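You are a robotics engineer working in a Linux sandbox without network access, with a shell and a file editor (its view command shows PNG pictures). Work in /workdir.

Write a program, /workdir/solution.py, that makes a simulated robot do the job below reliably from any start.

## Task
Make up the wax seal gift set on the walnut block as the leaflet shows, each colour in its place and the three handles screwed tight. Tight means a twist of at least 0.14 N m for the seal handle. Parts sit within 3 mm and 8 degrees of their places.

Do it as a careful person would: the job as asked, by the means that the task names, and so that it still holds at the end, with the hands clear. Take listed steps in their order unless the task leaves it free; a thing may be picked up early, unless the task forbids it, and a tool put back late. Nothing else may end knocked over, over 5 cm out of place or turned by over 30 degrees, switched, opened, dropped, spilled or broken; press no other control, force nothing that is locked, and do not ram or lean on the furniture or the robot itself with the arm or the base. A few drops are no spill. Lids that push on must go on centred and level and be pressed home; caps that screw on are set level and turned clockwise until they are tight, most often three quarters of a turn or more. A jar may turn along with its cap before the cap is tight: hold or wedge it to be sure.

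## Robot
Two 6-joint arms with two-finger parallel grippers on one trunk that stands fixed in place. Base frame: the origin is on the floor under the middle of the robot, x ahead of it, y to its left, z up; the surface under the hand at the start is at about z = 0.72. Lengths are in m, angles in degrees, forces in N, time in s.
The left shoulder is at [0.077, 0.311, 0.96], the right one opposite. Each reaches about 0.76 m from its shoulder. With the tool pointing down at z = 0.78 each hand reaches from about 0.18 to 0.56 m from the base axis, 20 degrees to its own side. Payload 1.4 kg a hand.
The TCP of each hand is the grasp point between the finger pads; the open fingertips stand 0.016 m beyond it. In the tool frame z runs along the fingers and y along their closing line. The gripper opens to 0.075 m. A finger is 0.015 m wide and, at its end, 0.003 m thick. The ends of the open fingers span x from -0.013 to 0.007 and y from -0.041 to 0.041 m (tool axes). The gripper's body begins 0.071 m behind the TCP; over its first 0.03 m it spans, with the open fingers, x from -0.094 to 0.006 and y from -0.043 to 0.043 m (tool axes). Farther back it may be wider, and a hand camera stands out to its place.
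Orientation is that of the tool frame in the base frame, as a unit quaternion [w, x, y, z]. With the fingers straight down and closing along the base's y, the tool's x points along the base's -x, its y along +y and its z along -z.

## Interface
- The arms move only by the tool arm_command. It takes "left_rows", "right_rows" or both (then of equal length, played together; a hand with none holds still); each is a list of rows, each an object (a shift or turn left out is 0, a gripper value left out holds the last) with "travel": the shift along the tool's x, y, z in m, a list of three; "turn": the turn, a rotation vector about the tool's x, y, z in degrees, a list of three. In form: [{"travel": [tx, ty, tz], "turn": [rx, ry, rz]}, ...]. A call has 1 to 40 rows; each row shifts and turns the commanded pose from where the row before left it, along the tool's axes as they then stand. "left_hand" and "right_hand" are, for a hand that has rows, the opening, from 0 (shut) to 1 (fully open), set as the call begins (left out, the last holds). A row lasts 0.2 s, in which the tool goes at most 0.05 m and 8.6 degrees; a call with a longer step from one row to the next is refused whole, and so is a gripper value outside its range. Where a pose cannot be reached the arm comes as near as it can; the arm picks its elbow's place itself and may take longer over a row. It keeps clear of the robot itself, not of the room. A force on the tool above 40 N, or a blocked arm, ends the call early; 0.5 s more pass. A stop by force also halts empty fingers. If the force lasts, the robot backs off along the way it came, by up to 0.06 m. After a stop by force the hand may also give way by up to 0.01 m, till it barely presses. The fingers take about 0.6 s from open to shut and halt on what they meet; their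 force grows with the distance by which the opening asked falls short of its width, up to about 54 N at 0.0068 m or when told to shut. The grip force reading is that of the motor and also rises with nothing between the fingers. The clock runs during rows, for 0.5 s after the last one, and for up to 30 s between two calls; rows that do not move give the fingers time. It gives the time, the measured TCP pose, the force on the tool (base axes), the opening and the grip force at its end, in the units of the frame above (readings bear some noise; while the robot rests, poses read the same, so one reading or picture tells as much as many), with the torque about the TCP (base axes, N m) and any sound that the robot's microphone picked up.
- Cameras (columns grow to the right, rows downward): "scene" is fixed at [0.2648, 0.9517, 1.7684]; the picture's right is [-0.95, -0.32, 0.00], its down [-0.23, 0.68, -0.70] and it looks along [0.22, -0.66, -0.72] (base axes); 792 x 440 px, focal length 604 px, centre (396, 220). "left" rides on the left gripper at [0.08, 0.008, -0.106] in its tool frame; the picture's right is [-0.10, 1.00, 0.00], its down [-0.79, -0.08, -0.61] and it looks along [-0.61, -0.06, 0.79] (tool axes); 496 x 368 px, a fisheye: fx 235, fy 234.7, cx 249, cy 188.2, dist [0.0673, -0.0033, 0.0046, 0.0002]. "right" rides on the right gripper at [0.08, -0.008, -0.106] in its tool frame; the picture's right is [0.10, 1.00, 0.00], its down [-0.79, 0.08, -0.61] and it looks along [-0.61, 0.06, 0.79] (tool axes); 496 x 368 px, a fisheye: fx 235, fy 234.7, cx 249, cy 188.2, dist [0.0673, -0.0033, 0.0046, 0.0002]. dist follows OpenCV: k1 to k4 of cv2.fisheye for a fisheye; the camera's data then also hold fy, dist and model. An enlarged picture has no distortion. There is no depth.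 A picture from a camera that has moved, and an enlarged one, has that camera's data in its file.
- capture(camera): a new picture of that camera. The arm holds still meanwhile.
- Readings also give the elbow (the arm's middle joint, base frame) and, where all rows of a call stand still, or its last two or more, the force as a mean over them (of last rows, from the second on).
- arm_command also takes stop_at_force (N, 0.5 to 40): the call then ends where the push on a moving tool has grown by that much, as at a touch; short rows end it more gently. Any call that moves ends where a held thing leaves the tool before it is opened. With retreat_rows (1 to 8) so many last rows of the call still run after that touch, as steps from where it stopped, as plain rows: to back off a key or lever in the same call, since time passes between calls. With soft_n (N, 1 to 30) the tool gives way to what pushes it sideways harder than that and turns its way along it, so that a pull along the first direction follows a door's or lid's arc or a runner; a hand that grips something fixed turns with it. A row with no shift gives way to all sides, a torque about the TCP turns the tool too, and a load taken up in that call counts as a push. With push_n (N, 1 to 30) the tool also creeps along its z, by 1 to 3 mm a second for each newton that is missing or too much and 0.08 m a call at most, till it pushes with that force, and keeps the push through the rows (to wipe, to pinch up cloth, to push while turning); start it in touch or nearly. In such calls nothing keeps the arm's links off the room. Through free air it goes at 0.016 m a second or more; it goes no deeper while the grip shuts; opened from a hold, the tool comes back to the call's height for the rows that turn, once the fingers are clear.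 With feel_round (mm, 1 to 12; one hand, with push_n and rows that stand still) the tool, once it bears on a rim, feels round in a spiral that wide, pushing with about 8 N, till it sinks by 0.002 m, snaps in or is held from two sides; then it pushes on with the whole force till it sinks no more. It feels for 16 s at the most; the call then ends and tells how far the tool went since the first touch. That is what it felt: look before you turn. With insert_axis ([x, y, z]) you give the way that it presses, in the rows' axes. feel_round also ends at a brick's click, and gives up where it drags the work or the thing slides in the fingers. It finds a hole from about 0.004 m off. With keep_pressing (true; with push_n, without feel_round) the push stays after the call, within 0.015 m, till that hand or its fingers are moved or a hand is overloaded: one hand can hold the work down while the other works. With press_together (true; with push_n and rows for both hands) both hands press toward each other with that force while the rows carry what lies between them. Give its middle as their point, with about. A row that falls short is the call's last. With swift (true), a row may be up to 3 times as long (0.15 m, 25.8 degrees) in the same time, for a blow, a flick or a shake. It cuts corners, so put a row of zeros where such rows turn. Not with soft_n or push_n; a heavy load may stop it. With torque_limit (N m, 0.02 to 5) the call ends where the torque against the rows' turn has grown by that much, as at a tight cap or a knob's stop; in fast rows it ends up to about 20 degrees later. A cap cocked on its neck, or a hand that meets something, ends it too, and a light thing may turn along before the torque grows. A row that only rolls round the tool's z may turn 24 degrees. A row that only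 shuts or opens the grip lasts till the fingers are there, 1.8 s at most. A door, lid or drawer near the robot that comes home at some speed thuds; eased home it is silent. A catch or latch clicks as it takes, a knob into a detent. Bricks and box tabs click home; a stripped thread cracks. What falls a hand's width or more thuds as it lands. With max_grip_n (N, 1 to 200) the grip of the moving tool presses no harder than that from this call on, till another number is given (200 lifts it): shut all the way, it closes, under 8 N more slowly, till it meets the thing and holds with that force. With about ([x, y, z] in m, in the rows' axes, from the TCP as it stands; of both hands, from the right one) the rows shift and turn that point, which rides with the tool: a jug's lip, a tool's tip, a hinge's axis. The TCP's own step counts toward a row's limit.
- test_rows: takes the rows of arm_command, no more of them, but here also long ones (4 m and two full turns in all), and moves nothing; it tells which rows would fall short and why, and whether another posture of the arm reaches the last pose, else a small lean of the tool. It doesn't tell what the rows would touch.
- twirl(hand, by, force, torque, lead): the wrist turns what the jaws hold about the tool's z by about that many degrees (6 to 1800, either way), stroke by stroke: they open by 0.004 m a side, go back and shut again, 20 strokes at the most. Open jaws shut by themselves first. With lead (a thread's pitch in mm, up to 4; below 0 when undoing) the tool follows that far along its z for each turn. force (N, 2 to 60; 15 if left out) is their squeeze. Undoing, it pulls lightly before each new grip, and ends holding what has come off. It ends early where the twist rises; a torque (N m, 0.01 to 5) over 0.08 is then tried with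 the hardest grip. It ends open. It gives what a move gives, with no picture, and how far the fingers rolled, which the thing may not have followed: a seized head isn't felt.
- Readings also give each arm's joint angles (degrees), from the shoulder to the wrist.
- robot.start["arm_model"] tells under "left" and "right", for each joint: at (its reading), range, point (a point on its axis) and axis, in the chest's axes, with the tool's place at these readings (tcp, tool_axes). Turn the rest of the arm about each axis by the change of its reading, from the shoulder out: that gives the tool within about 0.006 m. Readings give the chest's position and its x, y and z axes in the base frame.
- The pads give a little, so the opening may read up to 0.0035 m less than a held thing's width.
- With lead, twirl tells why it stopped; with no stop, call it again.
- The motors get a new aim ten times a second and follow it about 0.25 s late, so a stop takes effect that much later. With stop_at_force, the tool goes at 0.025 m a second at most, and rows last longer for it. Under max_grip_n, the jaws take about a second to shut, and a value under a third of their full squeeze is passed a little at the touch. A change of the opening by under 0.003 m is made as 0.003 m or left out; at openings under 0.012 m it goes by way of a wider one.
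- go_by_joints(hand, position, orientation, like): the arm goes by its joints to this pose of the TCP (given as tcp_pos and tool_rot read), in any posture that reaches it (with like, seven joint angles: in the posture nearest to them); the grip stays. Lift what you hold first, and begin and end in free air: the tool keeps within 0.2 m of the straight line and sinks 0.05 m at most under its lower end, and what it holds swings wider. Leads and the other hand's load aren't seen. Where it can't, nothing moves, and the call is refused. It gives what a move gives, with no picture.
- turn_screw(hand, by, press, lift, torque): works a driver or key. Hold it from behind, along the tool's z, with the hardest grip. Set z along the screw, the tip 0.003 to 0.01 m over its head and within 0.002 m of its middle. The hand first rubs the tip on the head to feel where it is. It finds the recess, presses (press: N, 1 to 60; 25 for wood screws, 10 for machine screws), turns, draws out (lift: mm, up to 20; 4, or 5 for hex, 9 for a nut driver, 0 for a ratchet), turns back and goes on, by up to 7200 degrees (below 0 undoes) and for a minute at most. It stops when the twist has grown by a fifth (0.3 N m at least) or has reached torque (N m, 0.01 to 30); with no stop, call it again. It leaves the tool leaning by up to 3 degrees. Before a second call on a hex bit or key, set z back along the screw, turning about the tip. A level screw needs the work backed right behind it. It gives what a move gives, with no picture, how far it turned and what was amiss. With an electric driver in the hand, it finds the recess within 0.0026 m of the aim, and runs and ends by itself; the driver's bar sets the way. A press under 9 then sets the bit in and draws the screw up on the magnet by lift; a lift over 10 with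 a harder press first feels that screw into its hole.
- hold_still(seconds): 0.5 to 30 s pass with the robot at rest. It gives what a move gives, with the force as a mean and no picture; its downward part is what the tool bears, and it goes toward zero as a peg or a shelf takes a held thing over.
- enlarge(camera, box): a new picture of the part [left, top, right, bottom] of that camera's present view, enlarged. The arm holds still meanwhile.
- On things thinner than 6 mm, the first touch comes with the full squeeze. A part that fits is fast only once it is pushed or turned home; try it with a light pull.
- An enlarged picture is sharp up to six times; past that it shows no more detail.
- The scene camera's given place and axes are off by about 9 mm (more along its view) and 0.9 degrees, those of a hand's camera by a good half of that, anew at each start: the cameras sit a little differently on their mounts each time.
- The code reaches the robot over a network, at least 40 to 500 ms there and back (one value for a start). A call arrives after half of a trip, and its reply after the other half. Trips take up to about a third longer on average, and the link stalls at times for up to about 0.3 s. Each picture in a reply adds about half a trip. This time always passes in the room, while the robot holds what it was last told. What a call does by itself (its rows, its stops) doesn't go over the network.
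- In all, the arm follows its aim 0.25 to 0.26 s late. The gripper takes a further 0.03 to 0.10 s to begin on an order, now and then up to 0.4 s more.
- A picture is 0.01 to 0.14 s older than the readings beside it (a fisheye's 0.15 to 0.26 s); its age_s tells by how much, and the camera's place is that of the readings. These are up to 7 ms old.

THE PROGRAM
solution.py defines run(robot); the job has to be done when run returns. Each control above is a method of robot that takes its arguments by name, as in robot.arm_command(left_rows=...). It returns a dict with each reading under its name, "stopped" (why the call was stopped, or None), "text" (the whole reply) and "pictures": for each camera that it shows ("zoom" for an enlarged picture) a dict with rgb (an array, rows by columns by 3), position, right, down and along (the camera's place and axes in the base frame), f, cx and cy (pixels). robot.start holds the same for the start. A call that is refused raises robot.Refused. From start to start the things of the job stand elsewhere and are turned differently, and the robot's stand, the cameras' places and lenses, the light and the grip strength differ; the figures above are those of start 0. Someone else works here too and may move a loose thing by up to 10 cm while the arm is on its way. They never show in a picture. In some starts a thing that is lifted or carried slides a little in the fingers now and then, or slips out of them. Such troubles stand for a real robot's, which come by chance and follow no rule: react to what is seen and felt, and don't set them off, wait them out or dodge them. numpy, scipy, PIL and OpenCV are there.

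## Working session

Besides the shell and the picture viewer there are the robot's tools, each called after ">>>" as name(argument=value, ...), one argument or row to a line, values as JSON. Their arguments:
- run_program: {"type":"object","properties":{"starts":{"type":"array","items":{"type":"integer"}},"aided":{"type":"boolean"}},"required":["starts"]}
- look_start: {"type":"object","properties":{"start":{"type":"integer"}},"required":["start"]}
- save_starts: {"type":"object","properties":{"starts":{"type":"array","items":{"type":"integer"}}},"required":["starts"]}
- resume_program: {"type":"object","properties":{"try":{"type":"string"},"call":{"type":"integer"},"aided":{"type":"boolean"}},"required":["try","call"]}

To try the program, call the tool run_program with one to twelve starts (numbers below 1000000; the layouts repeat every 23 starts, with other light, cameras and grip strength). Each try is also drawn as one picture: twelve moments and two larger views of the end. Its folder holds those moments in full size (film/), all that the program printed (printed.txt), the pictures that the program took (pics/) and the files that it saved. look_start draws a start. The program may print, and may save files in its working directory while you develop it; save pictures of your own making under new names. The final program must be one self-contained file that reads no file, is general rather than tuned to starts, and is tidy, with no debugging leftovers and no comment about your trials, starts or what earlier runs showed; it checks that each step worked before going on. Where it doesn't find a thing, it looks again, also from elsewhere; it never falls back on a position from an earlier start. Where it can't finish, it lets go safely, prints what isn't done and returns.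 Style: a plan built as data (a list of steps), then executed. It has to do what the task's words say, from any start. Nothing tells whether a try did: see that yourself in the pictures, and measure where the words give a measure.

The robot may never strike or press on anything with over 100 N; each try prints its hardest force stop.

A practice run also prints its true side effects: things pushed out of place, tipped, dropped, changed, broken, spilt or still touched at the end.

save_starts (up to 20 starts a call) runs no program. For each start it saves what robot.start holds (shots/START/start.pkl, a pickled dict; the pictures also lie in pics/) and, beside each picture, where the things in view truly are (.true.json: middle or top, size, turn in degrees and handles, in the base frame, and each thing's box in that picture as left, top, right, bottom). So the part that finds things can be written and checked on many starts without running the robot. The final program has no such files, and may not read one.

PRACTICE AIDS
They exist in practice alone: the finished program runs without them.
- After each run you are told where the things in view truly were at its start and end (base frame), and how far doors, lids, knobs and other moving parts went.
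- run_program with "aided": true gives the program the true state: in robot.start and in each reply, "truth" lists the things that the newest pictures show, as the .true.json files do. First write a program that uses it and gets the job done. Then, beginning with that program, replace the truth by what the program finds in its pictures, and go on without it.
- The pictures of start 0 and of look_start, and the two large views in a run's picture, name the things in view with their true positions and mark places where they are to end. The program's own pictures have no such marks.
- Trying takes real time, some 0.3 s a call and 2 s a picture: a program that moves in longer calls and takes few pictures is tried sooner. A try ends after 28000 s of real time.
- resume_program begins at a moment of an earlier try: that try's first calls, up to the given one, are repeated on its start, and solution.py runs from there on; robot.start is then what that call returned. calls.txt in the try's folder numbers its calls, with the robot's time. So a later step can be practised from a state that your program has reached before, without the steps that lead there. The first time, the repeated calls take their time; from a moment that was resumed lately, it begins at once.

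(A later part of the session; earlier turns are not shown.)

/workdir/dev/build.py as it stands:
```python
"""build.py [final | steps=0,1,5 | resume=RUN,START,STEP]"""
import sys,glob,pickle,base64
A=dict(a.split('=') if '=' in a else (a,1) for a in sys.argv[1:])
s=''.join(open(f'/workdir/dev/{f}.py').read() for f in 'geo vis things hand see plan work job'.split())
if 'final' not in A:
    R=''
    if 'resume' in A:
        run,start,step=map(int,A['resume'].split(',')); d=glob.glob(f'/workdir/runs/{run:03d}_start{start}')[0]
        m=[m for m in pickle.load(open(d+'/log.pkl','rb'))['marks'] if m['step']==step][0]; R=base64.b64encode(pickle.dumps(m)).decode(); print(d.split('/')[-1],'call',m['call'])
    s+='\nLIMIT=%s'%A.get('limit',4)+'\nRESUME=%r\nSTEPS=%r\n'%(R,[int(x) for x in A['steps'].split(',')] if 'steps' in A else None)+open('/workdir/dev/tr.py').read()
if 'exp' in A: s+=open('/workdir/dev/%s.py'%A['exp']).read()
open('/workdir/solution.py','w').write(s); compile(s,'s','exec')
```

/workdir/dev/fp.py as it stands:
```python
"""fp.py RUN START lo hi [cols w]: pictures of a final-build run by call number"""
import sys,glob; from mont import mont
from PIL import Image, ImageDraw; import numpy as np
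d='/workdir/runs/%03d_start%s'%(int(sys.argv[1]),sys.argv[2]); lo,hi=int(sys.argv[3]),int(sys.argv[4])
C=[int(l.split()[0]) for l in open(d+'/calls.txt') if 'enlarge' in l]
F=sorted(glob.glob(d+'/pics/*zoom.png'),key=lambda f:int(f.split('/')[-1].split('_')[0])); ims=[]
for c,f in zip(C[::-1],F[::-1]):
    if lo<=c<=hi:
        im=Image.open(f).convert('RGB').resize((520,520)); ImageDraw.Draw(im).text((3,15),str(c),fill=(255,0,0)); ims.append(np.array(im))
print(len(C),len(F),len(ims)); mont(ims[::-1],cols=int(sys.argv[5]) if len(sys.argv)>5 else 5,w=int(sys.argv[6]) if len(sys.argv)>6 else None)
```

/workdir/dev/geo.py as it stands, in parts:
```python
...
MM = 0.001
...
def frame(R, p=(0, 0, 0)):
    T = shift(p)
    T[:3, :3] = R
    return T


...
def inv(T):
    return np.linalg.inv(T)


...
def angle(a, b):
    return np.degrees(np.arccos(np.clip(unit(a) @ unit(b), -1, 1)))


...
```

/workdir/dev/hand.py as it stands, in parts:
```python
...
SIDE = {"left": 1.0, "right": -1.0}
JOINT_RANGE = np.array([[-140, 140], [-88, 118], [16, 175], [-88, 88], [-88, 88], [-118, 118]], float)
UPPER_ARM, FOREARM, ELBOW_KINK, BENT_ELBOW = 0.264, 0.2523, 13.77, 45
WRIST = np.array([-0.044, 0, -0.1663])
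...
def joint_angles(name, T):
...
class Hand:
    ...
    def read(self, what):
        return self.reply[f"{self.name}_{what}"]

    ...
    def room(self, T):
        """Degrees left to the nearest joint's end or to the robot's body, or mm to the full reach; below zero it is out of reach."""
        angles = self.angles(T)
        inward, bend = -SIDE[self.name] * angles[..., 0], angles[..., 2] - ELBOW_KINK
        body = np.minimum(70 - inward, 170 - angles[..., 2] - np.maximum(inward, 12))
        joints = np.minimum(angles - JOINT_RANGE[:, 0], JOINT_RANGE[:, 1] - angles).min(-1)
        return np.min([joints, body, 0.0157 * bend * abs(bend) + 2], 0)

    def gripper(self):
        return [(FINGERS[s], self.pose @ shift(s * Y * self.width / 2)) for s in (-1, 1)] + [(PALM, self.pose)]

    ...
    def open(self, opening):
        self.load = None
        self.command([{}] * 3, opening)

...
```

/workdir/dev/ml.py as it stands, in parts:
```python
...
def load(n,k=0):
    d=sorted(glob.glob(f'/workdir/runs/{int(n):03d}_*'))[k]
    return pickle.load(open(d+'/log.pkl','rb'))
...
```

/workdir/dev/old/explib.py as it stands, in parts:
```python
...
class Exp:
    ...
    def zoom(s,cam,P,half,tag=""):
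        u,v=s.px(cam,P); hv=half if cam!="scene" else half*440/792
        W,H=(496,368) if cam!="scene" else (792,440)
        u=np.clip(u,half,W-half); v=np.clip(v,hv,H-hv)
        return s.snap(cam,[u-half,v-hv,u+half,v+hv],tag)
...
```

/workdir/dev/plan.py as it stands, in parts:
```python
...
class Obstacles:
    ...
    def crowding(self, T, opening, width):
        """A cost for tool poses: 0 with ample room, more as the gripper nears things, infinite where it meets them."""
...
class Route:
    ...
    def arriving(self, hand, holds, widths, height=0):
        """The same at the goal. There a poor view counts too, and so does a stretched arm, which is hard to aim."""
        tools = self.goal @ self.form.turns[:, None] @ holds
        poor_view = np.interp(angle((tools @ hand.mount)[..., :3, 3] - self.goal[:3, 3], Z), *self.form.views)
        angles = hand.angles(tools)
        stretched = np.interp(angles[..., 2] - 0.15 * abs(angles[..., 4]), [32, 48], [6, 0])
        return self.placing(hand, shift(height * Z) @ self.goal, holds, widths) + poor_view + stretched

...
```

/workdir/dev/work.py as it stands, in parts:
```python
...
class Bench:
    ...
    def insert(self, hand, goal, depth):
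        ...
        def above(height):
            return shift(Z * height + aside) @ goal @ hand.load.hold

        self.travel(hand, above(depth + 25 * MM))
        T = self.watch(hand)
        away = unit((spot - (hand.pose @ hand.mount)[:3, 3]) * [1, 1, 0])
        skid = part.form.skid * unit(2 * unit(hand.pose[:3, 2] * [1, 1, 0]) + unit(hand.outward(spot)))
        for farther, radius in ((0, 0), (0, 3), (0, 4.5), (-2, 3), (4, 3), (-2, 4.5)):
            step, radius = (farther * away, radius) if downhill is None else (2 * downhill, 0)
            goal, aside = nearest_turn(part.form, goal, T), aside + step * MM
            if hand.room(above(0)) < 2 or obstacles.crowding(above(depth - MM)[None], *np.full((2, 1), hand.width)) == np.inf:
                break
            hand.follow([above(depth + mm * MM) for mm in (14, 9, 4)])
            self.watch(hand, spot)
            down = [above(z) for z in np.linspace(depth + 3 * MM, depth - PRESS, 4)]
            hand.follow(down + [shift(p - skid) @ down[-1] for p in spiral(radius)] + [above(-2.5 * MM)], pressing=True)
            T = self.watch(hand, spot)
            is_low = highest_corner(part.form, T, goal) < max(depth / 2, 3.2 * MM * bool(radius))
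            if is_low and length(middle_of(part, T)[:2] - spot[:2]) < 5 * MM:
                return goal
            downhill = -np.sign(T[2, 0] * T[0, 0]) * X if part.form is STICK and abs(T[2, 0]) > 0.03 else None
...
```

View /tmp/m.png

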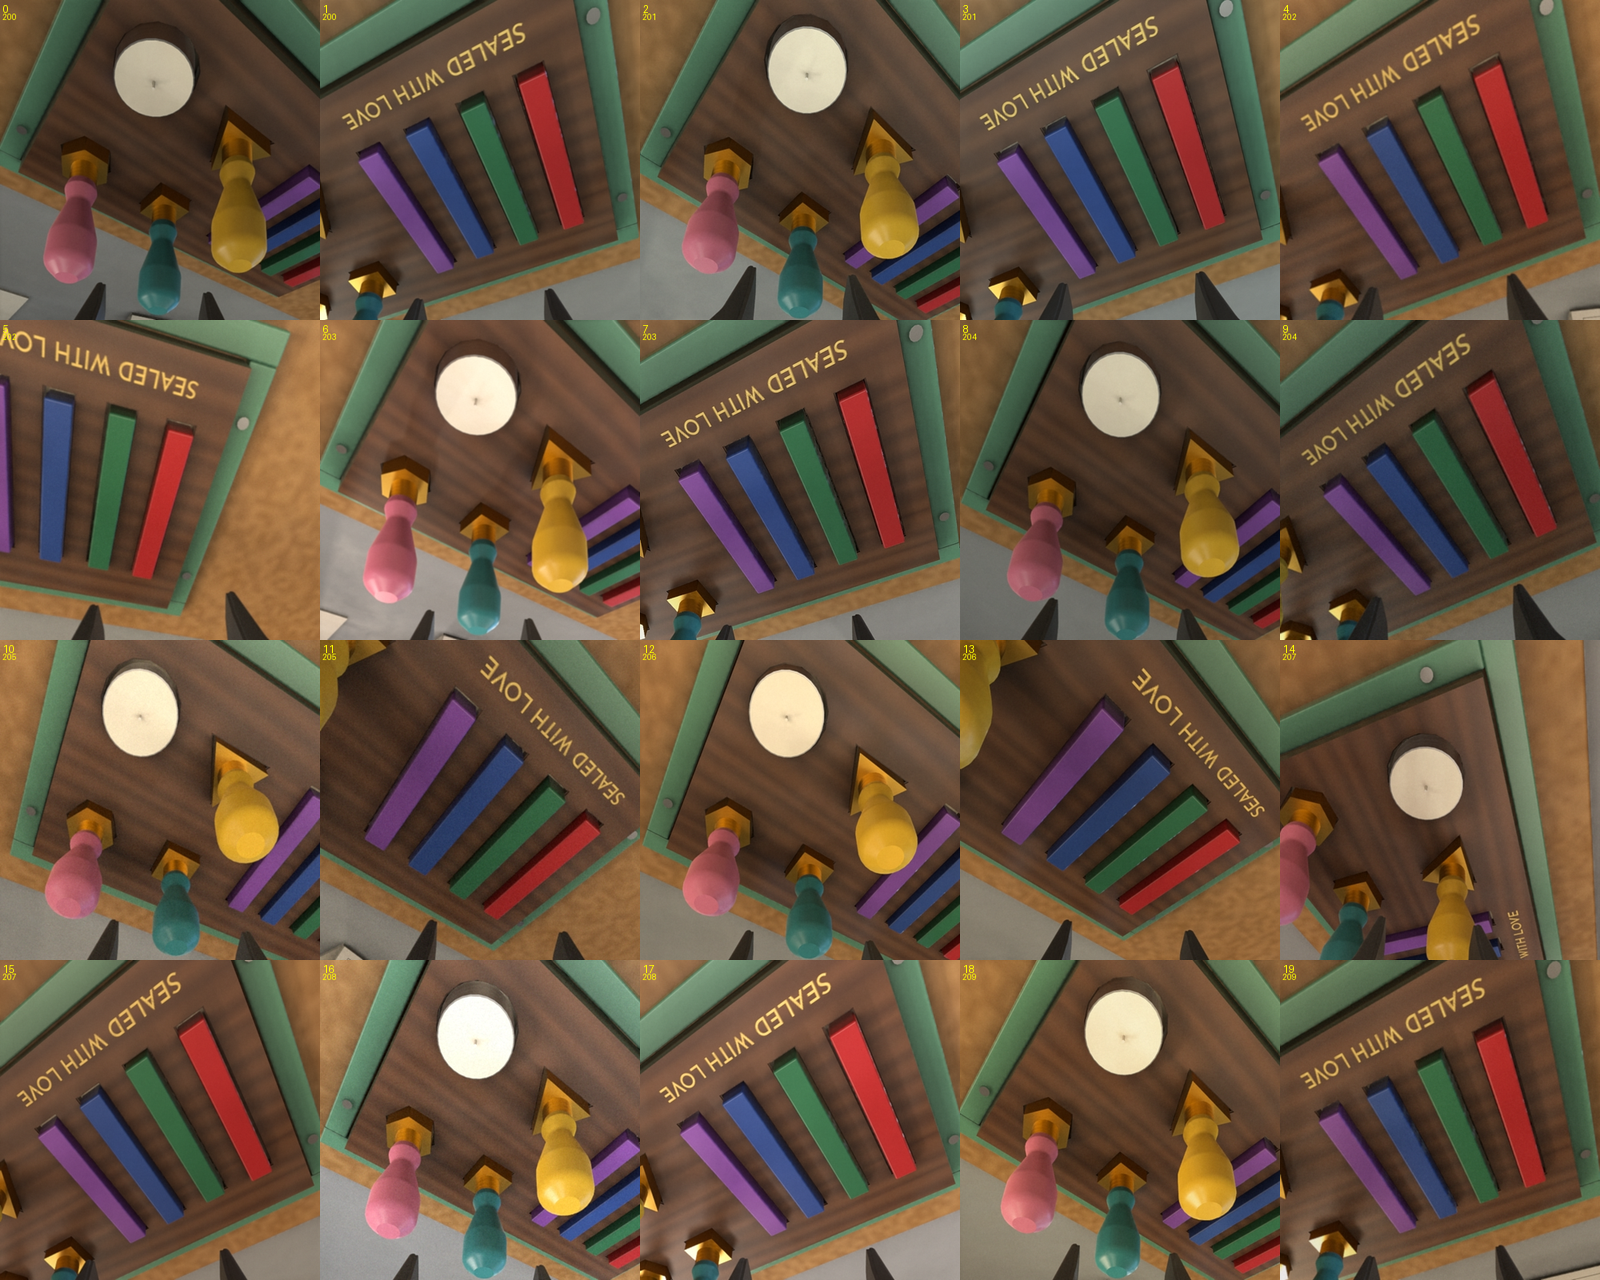

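```bash
cd /workdir/dev && tail -22 ../runs/045_start202/calls.txt | tr '\n' ';'; ls ../runs/045_start207/pics | head -8; cat ../runs/045_start207/pics/$(ls ../runs/045_start207/pics | grep json | sed -n 20p); echo; cat > cp.py <<'E'
"""cp.py RUN START lo hi: calls and camera places of a final-build run"""
import sys,glob,json,numpy as np
d='/workdir/runs/%03d_start%s'%(int(sys.argv[1]),sys.argv[2]); lo,hi=int(sys.argv[3]),int(sys.argv[4])
L=[l.split() for l in open(d+'/calls.txt')]
F=sorted(glob.glob(d+'/pics/*zoom.json'),key=lambda f:int(f.split('/')[-1].split('_')[0])); C=[int(l[0]) for l in L if 'enlarge' in l[3]]
P=dict(zip(C[::-1],F[::-1])); last=0; out=''
for l in L:
    c,t=int(l[0]),float(l[1])
    if lo<=c<=hi:
        if c in P:
            j=json.load(open(P[c])); print(out); out=''; print('  PIC',c,t,np.round(j['position'],3),np.round(j['along'],2),end=' | ')
        else: out+=' %d:%.1f'%(c,t-last)
    last=t
print(out)
E
python3 cp.py 45 207 200 330
```

```text
879 1537.8 s arm_command;880 1537.9 s enlarge;881 1539.8 s arm_command;882 1540.6 s arm_command;883 1541.4 s arm_command;884 1547.6 s arm_command;885 1548.4 s arm_command;886 1549.2 s arm_command;887 1554.3 s arm_command;888 1555.1 s arm_command;889 1555.2 s enlarge;890 1560.9 s arm_command;891 1561.7 s arm_command;892 1566.1 s arm_command;893 1566.9 s arm_command;894 1567.0 s enlarge;895 1570.6 s arm_command;896 1571.4 s arm_command;897 1571.5 s enlarge;898 1576.0 s arm_command;899 1576.8 s arm_command;900 1577.6 s arm_command;000_left.json
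000_left.png
000_right.json
000_right.png
000_scene.json
000_scene.png
005_zoom.json
005_zoom.png
{"position": [0.4198, -0.3415, 1.0199], "right": [0.0956, 0.9953, -0.012], "down": [0.5702, -0.0449, 0.8203], "along": [0.8159, -0.0852, -0.5718], "f": 449.0, "cx": 249.2, "cy": 467.6, "age_s": 0.23}
 200:0.8
  PIC 201 314.9 [0.424 0.066 0.876] [ 0.86 -0.06 -0.51] |  202:1.8 203:0.8
  PIC 204 317.9 [0.424 0.064 0.853] [ 0.86 -0.06 -0.51] |  205:1.9 206:0.9
  PIC 207 320.9 [0.425 0.063 0.842] [ 0.86 -0.06 -0.51] |  208:2.5 209:0.9
  PIC 210 324.5 [0.419 0.064 0.843] [ 0.9  -0.06 -0.44] |  211:1.9 212:0.9 213:0.9
  PIC 214 328.4 [0.42  0.063 0.836] [ 0.9  -0.06 -0.43] |  215:2.5 216:1.0
  PIC 217 332.0 [0.421 0.063 0.846] [ 0.88 -0.05 -0.48] |  218:1.9 219:0.9
  PIC 220 335.0 [0.423 0.064 0.838] [ 0.87 -0.05 -0.48] |  221:1.8 222:1.4 223:0.9
  PIC 224 339.2 [0.424 0.065 0.88 ] [ 0.87 -0.05 -0.49] |  225:2.7 226:0.9
  PIC 227 342.9 [0.409 0.232 0.933] [ 0.58 -0.15 -0.8 ] |  228:3.5 229:0.8
  PIC 230 347.4 [0.356 0.264 0.882] [ 0.75 -0.33 -0.58] |  231:1.6 232:0.8 233:1.0 234:1.9 235:0.8 236:2.3 237:1.5 238:1.0
  PIC 239 358.4 [0.358 0.265 0.881] [ 0.75 -0.34 -0.57] |  240:5.0 241:0.9
  PIC 242 364.4 [0.402 0.037 0.88 ] [ 0.84 -0.08 -0.54] |  243:1.9 244:0.9
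  PIC 245 367.3 [0.401 0.035 0.858] [ 0.84 -0.08 -0.53] |  246:2.0 247:0.8
  PIC 248 370.3 [0.402 0.035 0.846] [ 0.84 -0.07 -0.54] |  249:1.7 250:1.5 251:0.9
  PIC 252 374.6 [0.401 0.034 0.887] [ 0.84 -0.08 -0.53] |  253:2.5 254:0.8
  PIC 255 378.1 [0.411 0.13  0.966] [ 0.69 -0.38 -0.62] |  256:3.0 257:0.8
  PIC 258 382.1 [0.354 0.168 0.934] [ 0.52 -0.28 -0.81] |  259:5.3 260:0.9
  PIC 261 388.4 [0.302 0.058 0.856] [ 0.71  0.61 -0.36] |  262:1.7 263:1.0 264:0.8 265:1.9 266:0.9 267:2.4 268:1.5 269:0.9
  PIC 270 399.7 [0.303 0.053 0.85 ] [ 0.7   0.64 -0.33] |  271:5.7 272:5.3 273:0.9
  PIC 274 411.7 [0.486 0.042 0.861] [-0.05 -0.92 -0.4 ] |  275:1.6 276:0.8
  PIC 277 414.3 [0.486 0.036 0.839] [-0.08 -0.91 -0.4 ] |  278:2.5 279:0.9
  PIC 280 417.8 [0.495 0.035 0.829] [-0.14 -0.91 -0.39] |  281:3.9 282:0.9
  PIC 283 422.8 [0.494 0.019 0.855] [-0.14 -0.83 -0.54] |  284:5.5 285:4.1 286:2.1 287:0.9 288:0.8 289:6.5 290:0.9
  PIC 291 443.7 [0.424 0.063 0.871] [-0.62 -0.52 -0.58] |  292:1.4 293:0.9 294:2.1 295:0.9 296:0.9 297:1.4 298:1.5 299:0.9 300:0.9 301:1.4 302:1.5 303:0.8 304:5.7 305:0.9
  PIC 306 465.0 [0.305 0.03  0.927] [ 0.37 -0.48 -0.8 ] |  307:5.8 308:0.9 309:7.2 310:0.9
  PIC 311 479.9 [ 0.423 -0.095  0.855] [-0.61  0.64 -0.46] |  312:1.6 313:0.9 314:1.8 315:0.9 316:2.5 317:1.5 318:0.8
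  PIC 319 490.1 [ 0.416 -0.106  0.837] [-0.55  0.74 -0.38] |  320:3.7 321:0.8
  PIC 322 494.8 [ 0.458 -0.204  0.851] [ 0.11  0.91 -0.41] |  323:1.9 324:0.9
  PIC 325 497.7 [ 0.468 -0.204  0.831] [ 0.06  0.91 -0.42] |  326:2.1 327:0.8
  PIC 328 500.8 [ 0.472 -0.203  0.817] [ 0.03  0.91 -0.41] |  329:1.8 330:1.5
```

```bash
cd /workdir/dev && python3 fp.py 45 207 256 328 5 320
```

```text
191 191 14
```

View /tmp/m.png

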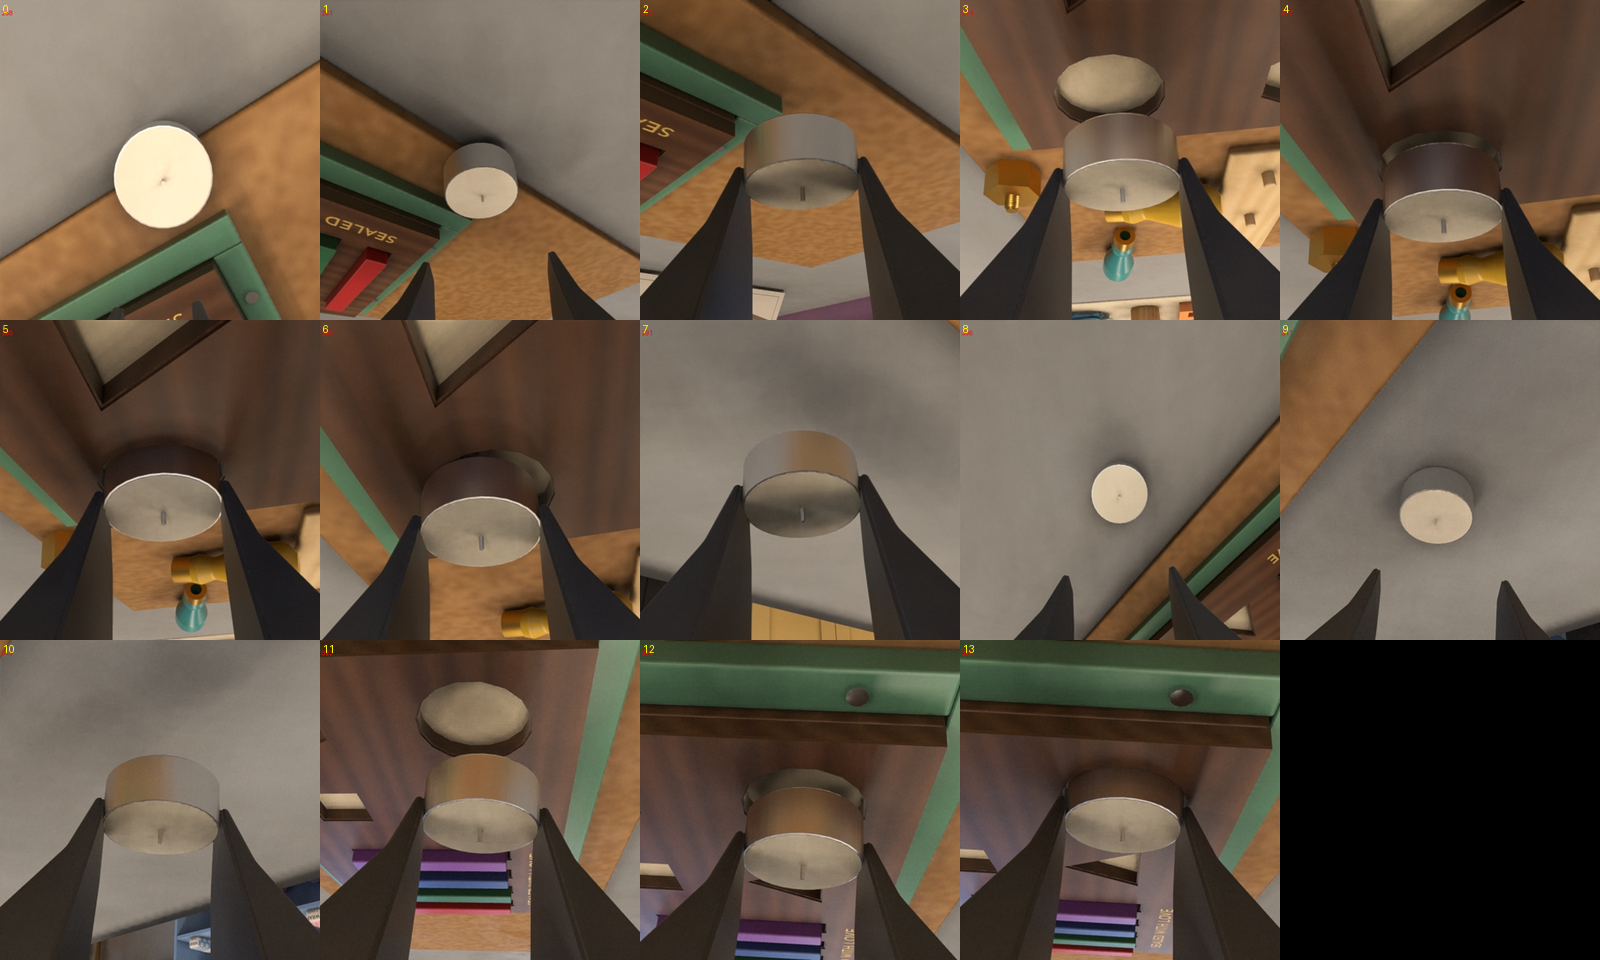

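```bash
cd /workdir/dev && python3 cp.py 45 205 570 760 | cut -c1-200
```

```text
 570:7.7 571:0.9 572:0.8 573:1.9 574:3.0 575:0.9 576:2.3 577:0.9 578:2.1 579:0.9 580:2.3 581:0.9 582:2.3 583:0.9 584:1.5
  PIC 585 1014.6 [ 0.457 -0.014  0.872] [ 0.7  -0.63 -0.33] |  586:7.7 587:0.9 588:1.9 589:2.9 590:1.0 591:1.1 592:1.5
  PIC 593 1031.8 [ 0.51  -0.225  0.873] [ 0.32  0.88 -0.36] |  594:2.1 595:0.9 596:5.7 597:0.9
  PIC 598 1041.6 [ 0.45  -0.255  0.932] [ 0.72  0.15 -0.68] |  599:4.9 600:1.0
  PIC 601 1047.6 [ 0.384 -0.196  0.838] [ 0.93 -0.29 -0.24] |  602:1.8 603:0.9 604:0.9 605:1.7 606:0.9 607:0.9 608:1.5 609:1.5 610:0.9
  PIC 611 1058.8 [ 0.382 -0.196  0.834] [ 0.93 -0.28 -0.24] |  612:8.2 613:0.9
  PIC 614 1068.1 [ 0.524 -0.214  0.977] [ 0.13  0.29 -0.95] |  615:2.4 616:0.9 617:0.9
  PIC 618 1072.5 [ 0.523 -0.218  0.949] [ 0.14  0.34 -0.93] |  619:3.2 620:0.9
  PIC 621 1076.8 [ 0.526 -0.222  0.944] [ 0.13  0.39 -0.91] |  622:3.1 623:0.9
  PIC 624 1081.0 [ 0.526 -0.222  0.944] [ 0.12  0.39 -0.91] |  625:6.1 626:0.9
  PIC 627 1088.2 [ 0.527 -0.226  0.938] [ 0.11  0.42 -0.9 ] |  628:3.3 629:0.9
  PIC 630 1092.6 [ 0.529 -0.229  0.942] [ 0.09  0.44 -0.9 ] |  631:6.2 632:5.4 633:0.9
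  PIC 634 1105.3 [ 0.529 -0.233  0.934] [ 0.09  0.48 -0.87] |  635:3.4 636:0.9 637:0.9
  PIC 638 1110.7 [ 0.523 -0.24   0.931] [ 0.12  0.52 -0.85] |  639:7.4 640:0.9
  PIC 641 1119.3 [ 0.526 -0.248  0.924] [ 0.09  0.57 -0.82] |  642:5.2 643:2.3 644:0.9 645:14.5 646:6.7 647:0.9
  PIC 648 1150.0 [ 0.348 -0.372  0.882] [-0.22  0.66 -0.72] |  649:2.8 650:1.0 651:2.1 652:0.9 653:1.4 654:1.8 655:0.9 656:1.5 657:1.6 658:1.0 659:5.8 660:0.9
  PIC 661 1171.9 [ 0.404 -0.176  0.968] [ 0.73  0.31 -0.61] |  662:3.6 663:0.9
  PIC 664 1176.6 [ 0.275 -0.269  0.93 ] [ 0.51  0.12 -0.85] |  665:6.2 666:0.9
  PIC 667 1183.9 [ 0.287 -0.288  0.908] [ 0.17 -0.05 -0.98] |  668:1.8 669:0.9 670:1.7 671:0.9 672:2.1 673:1.5 674:0.9
  PIC 675 1193.9 [ 0.287 -0.284  0.906] [ 0.17 -0.06 -0.98] |  676:5.4 677:5.1 678:0.9 679:0.9
  PIC 680 1206.4 [ 0.461 -0.275  0.867] [ 0.65  0.76 -0.  ] |  681:1.9 682:0.9
  PIC 683 1209.4 [ 0.456 -0.269  0.846] [0.69 0.73 0.  ] |  684:2.3 685:0.9
  PIC 686 1212.8 [ 0.465 -0.271  0.838] [0.64 0.77 0.02] |  687:1.9 688:0.9
  PIC 689 1215.8 [ 0.46  -0.274  0.839] [0.65 0.76 0.04] |  690:5.0 691:0.9
  PIC 692 1221.9 [ 0.463 -0.274  0.83 ] [0.64 0.77 0.06] |  693:2.1 694:1.5 695:0.9 696:0.9 697:8.2 698:0.9
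  PIC 699 1236.6 [ 0.477 -0.067  0.951] [ 0.52 -0.65 -0.56] |  700:2.3 701:0.9
  PIC 702 1240.0 [ 0.486 -0.075  0.905] [ 0.51 -0.66 -0.56] |  703:4.3 704:0.9
  PIC 705 1245.3 [ 0.445 -0.197  0.905] [ 0.81  0.22 -0.54] |  706:4.5 707:0.9
  PIC 708 1250.9 [ 0.561 -0.273  0.916] [-0.03  0.77 -0.63] |  709:2.3 710:6.3 711:0.9 712:1.7
  PIC 713 1262.3 [ 0.484 -0.077  0.902] [ 0.52 -0.65 -0.56] |  714:6.9 715:0.9 716:1.7 717:6.3 718:0.9 719:1.5
  PIC 720 1280.7 [ 0.484 -0.076  0.898] [ 0.51 -0.65 -0.56] |  721:7.0 722:0.8 723:1.9 724:6.4 725:0.9 726:1.5
  PIC 727 1299.3 [ 0.484 -0.078  0.901] [ 0.52 -0.65 -0.56] |  728:7.0 729:0.9 730:1.9 731:2.3 732:0.9 733:2.4 734:0.8 735:2.2 736:0.9 737:2.4 738:0.9 739:2.3 740:0.9 741:1.5
  PIC 742 1326.8 [ 0.484 -0.077  0.9  ] [ 0.52 -0.65 -0.56] |  743:6.9 744:0.9 745:1.7 746:2.3 747:0.9 748:2.3 749:0.9 750:2.1 751:0.9 752:2.3 753:0.9 754:2.3 755:0.9 756:1.5
  PIC 757 1353.8 [ 0.483 -0.077  0.897] [ 0.51 -0.65 -0.56] |  758:6.8 759:0.9 760:0.9
```

```bash
cd /workdir/dev && python3 fp.py 45 202 875 900 4 320
```

```text
165 165 4
```

View /tmp/m.png

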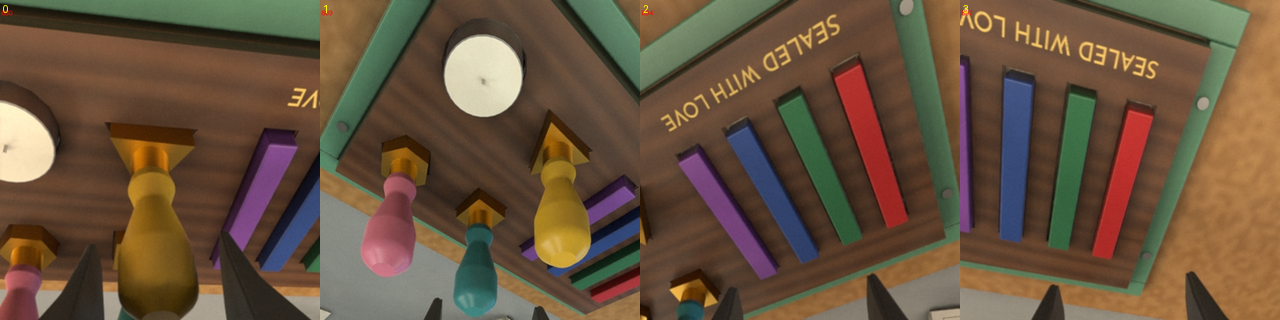

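```bash
cd /workdir/dev && python3 fp.py 45 205 598 700 6 265
```

```text
181 181 23
```

View /tmp/m.png

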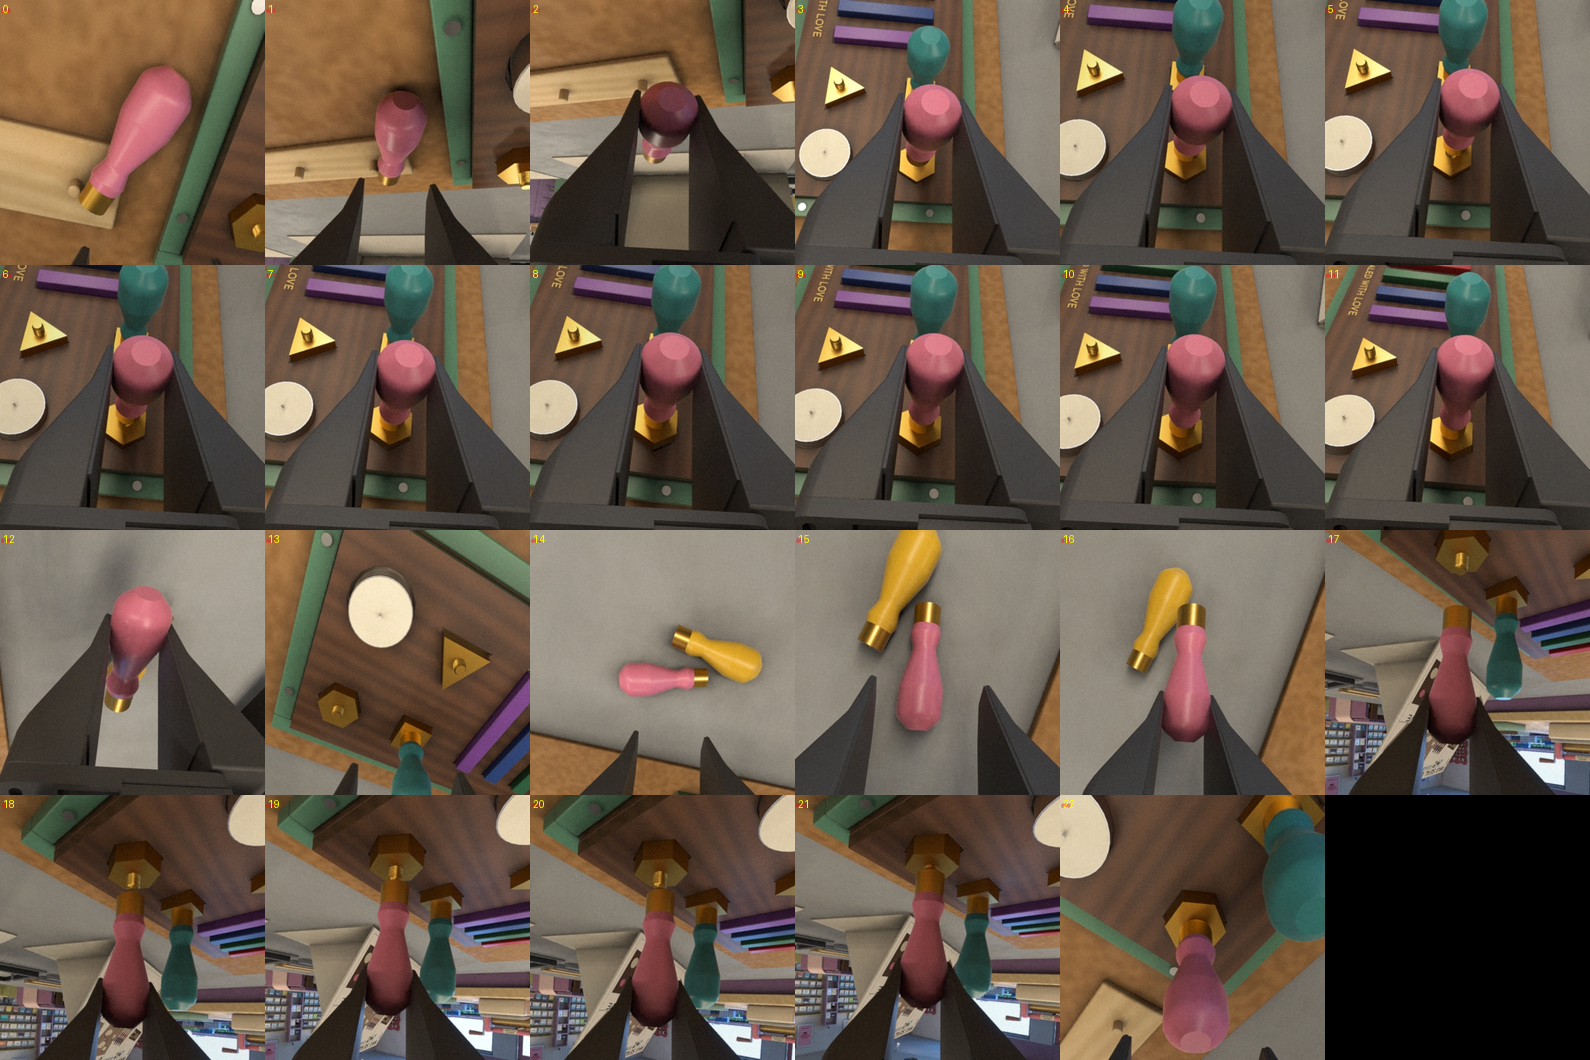

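```bash
cd /workdir/dev && cat > cq.py <<'E'
"""cq.py RUN START hand lo hi: joint angles at the pictures of a final-build run"""
import sys,glob,json,numpy as np
exec(''.join(open(f'/workdir/dev/{f}.py').read() for f in 'geo vis things hand'.split()))
d='/workdir/runs/%03d_start%s'%(int(sys.argv[1]),sys.argv[2]); name=sys.argv[3]; lo,hi=int(sys.argv[4]),int(sys.argv[5])
L=[l.split() for l in open(d+'/calls.txt')]
F=sorted(glob.glob(d+'/pics/*zoom.json'),key=lambda f:int(f.split('/')[-1].split('_')[0])); C=[int(l[0]) for l in L if 'enlarge' in l[3]]
s=SIDE[name]; M=frame(Rotation.from_matrix(np.array([[-.1*s,1,0],[-.79,-.08*s,-.61],[-.61,-.06*s,.79]]).T).as_matrix(),[.08,.008*s,-.106])
for c,f in list(zip(C[::-1],F[::-1]))[::-1]:
    if lo<=c<=hi:
        j=json.load(open(f)); T=frame(Rotation.from_matrix(np.array([j[k] for k in('right','down','along')]).T).as_matrix(),j['position'])@inv(M)
        print(c,T[:3,3].round(3),'lean %.0f'%angle(T[:3,2],-Z),joint_angles(name,T).round(0))
E
python3 cq.py 45 205 right 610 695; python3 cq.py 45 207 left 270 291
```

```text
611 [ 0.505 -0.234  0.801] lean 38 [ 13.  31. 114.   1. -19.  28.]
614 [ 0.542 -0.174  0.851] lean 54 [-4. 61. 66. 55. 54. 81.]
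618 [ 0.543 -0.172  0.826] lean 57 [-4. 65. 67. 50. 57. 82.]
621 [ 0.544 -0.17   0.823] lean 60 [-4. 68. 63. 53. 60. 79.]
624 [ 0.542 -0.17   0.823] lean 60 [-4. 71. 57. 60. 60. 74.]
627 [ 0.541 -0.17   0.819] lean 62 [-4. 74. 53. 64. 61. 72.]
630 [ 0.541 -0.17   0.823] lean 63 [-4. 77. 46. 71. 62. 68.]
634 [ 0.541 -0.168  0.818] lean 66 [-4. 77. 50. 66. 65. 71.]
638 [ 0.539 -0.171  0.819] lean 69 [-5. 74. 58. 58. 68. 74.]
641 [ 0.538 -0.172  0.816] lean 72 [-5. 84. 41. 76. 71. 63.]
648 [ 0.319 -0.285  0.786] lean 7 [  9.  17. 133.  33.   6. -91.]
661 [ 0.5   -0.135  0.886] lean 15 [22. 43. 66. 56. -3. -0.]
664 [ 0.342 -0.252  0.817] lean 6 [ 11.  28. 110.  48.  -2.   0.]
667 [ 0.309 -0.294  0.776] lean 32 [-22.  37. 121.  41.  26.  43.]
675 [ 0.309 -0.291  0.775] lean 32 [-22.  37. 122.  39.  26.  45.]
680 [ 0.547 -0.174  0.866] lean 53 [  8.  29. 108.  -4.  28. -28.]
683 [ 0.547 -0.172  0.846] lean 53 [  9.  31. 111. -10.  25. -25.]
686 [ 0.55  -0.169  0.839] lean 54 [  8.  33. 110. -10.  29. -28.]
689 [ 0.546 -0.173  0.844] lean 55 [  7.  31. 113. -13.  29. -27.]
692 [ 0.548 -0.172  0.836] lean 56 [  7.  33. 113. -16.  30. -27.]
270 [0.395 0.138 0.805] lean 33 [-34.  27. 114.  31.  32. -79.]
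274 [ 0.479 -0.08   0.808] lean 30 [-40.  60.  54.  42. -20.  49.]
277 [ 0.476 -0.085  0.785] lean 30 [-40.  62.  57.  38. -20.  51.]
280 [ 0.476 -0.086  0.776] lean 30 [-40.  64.  54.  40. -22.  55.]
283 [ 0.475 -0.091  0.783] lean 21 [-43.  76.  28.  60. -14.  55.]
291 [ 0.341 -0.006  0.793] lean 17 [-46.  38.  97.  42. -17.  93.]
```

```bash
cd /workdir/dev && python3 - <<'E'
s=open('hand.py').read()
a="""    def gripper(self):
"""
b='''    def ease(self, T):
        """How well the elbow is bent, given the wrist. A stretched arm is hard to aim and misjudges forces."""
        angles = self.angles(T)
        return angles[..., 2] - 0.15 * abs(angles[..., 4])

    def gripper(self):
'''
assert s.count(a)==1; s=s.replace(a,b)
a="UPPER_ARM, FOREARM, ELBOW_KINK, BENT_ELBOW = 0.264, 0.2523, 13.77, 45"
b="UPPER_ARM, FOREARM, ELBOW_KINK, STRETCHED, BENT_ELBOW = 0.264, 0.2523, 13.77, 32, 45"
assert a in s; s=s.replace(a,b)
open('hand.py','w').write(s)
s=open('plan.py').read()
a='''        angles = hand.angles(tools)
        stretched = np.interp(angles[..., 2] - 0.15 * abs(angles[..., 4]), [32, 48], [6, 0])
'''
b='''        stretched = np.interp(hand.ease(tools), [STRETCHED, BENT_ELBOW + 3], [6, 0])
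'''
assert a in s; s=s.replace(a,b)
a="There a poor view counts too, and so does a stretched arm, which is hard to aim."
assert a in s; s=s.replace(a,"There a poor view counts too, and so does a stretched arm.")
open('plan.py','w').write(s)
s=open('work.py').read()
a="""            if hand.room(above(0)) < 2 or obstacles.crowding(above(depth - MM)[None], *np.full((2, 1), hand.width)) == np.inf:
                break
"""
b="""            crowding = obstacles.crowding(above(depth - MM)[None], *np.full((2, 1), hand.width))
            if crowding == np.inf or hand.room(above(0)) < 2 or (radius and hand.ease(above(depth)) < STRETCHED + 3):
                break
"""
assert a in s; s=s.replace(a,b)
open('work.py','w').write(s)
E
OMP_NUM_THREADS=1 timeout 500 python3 c62.py 2>&1 | tail -3; python3 build.py limit=12
```

```text
20
the teal handle stays out of reach
68
```

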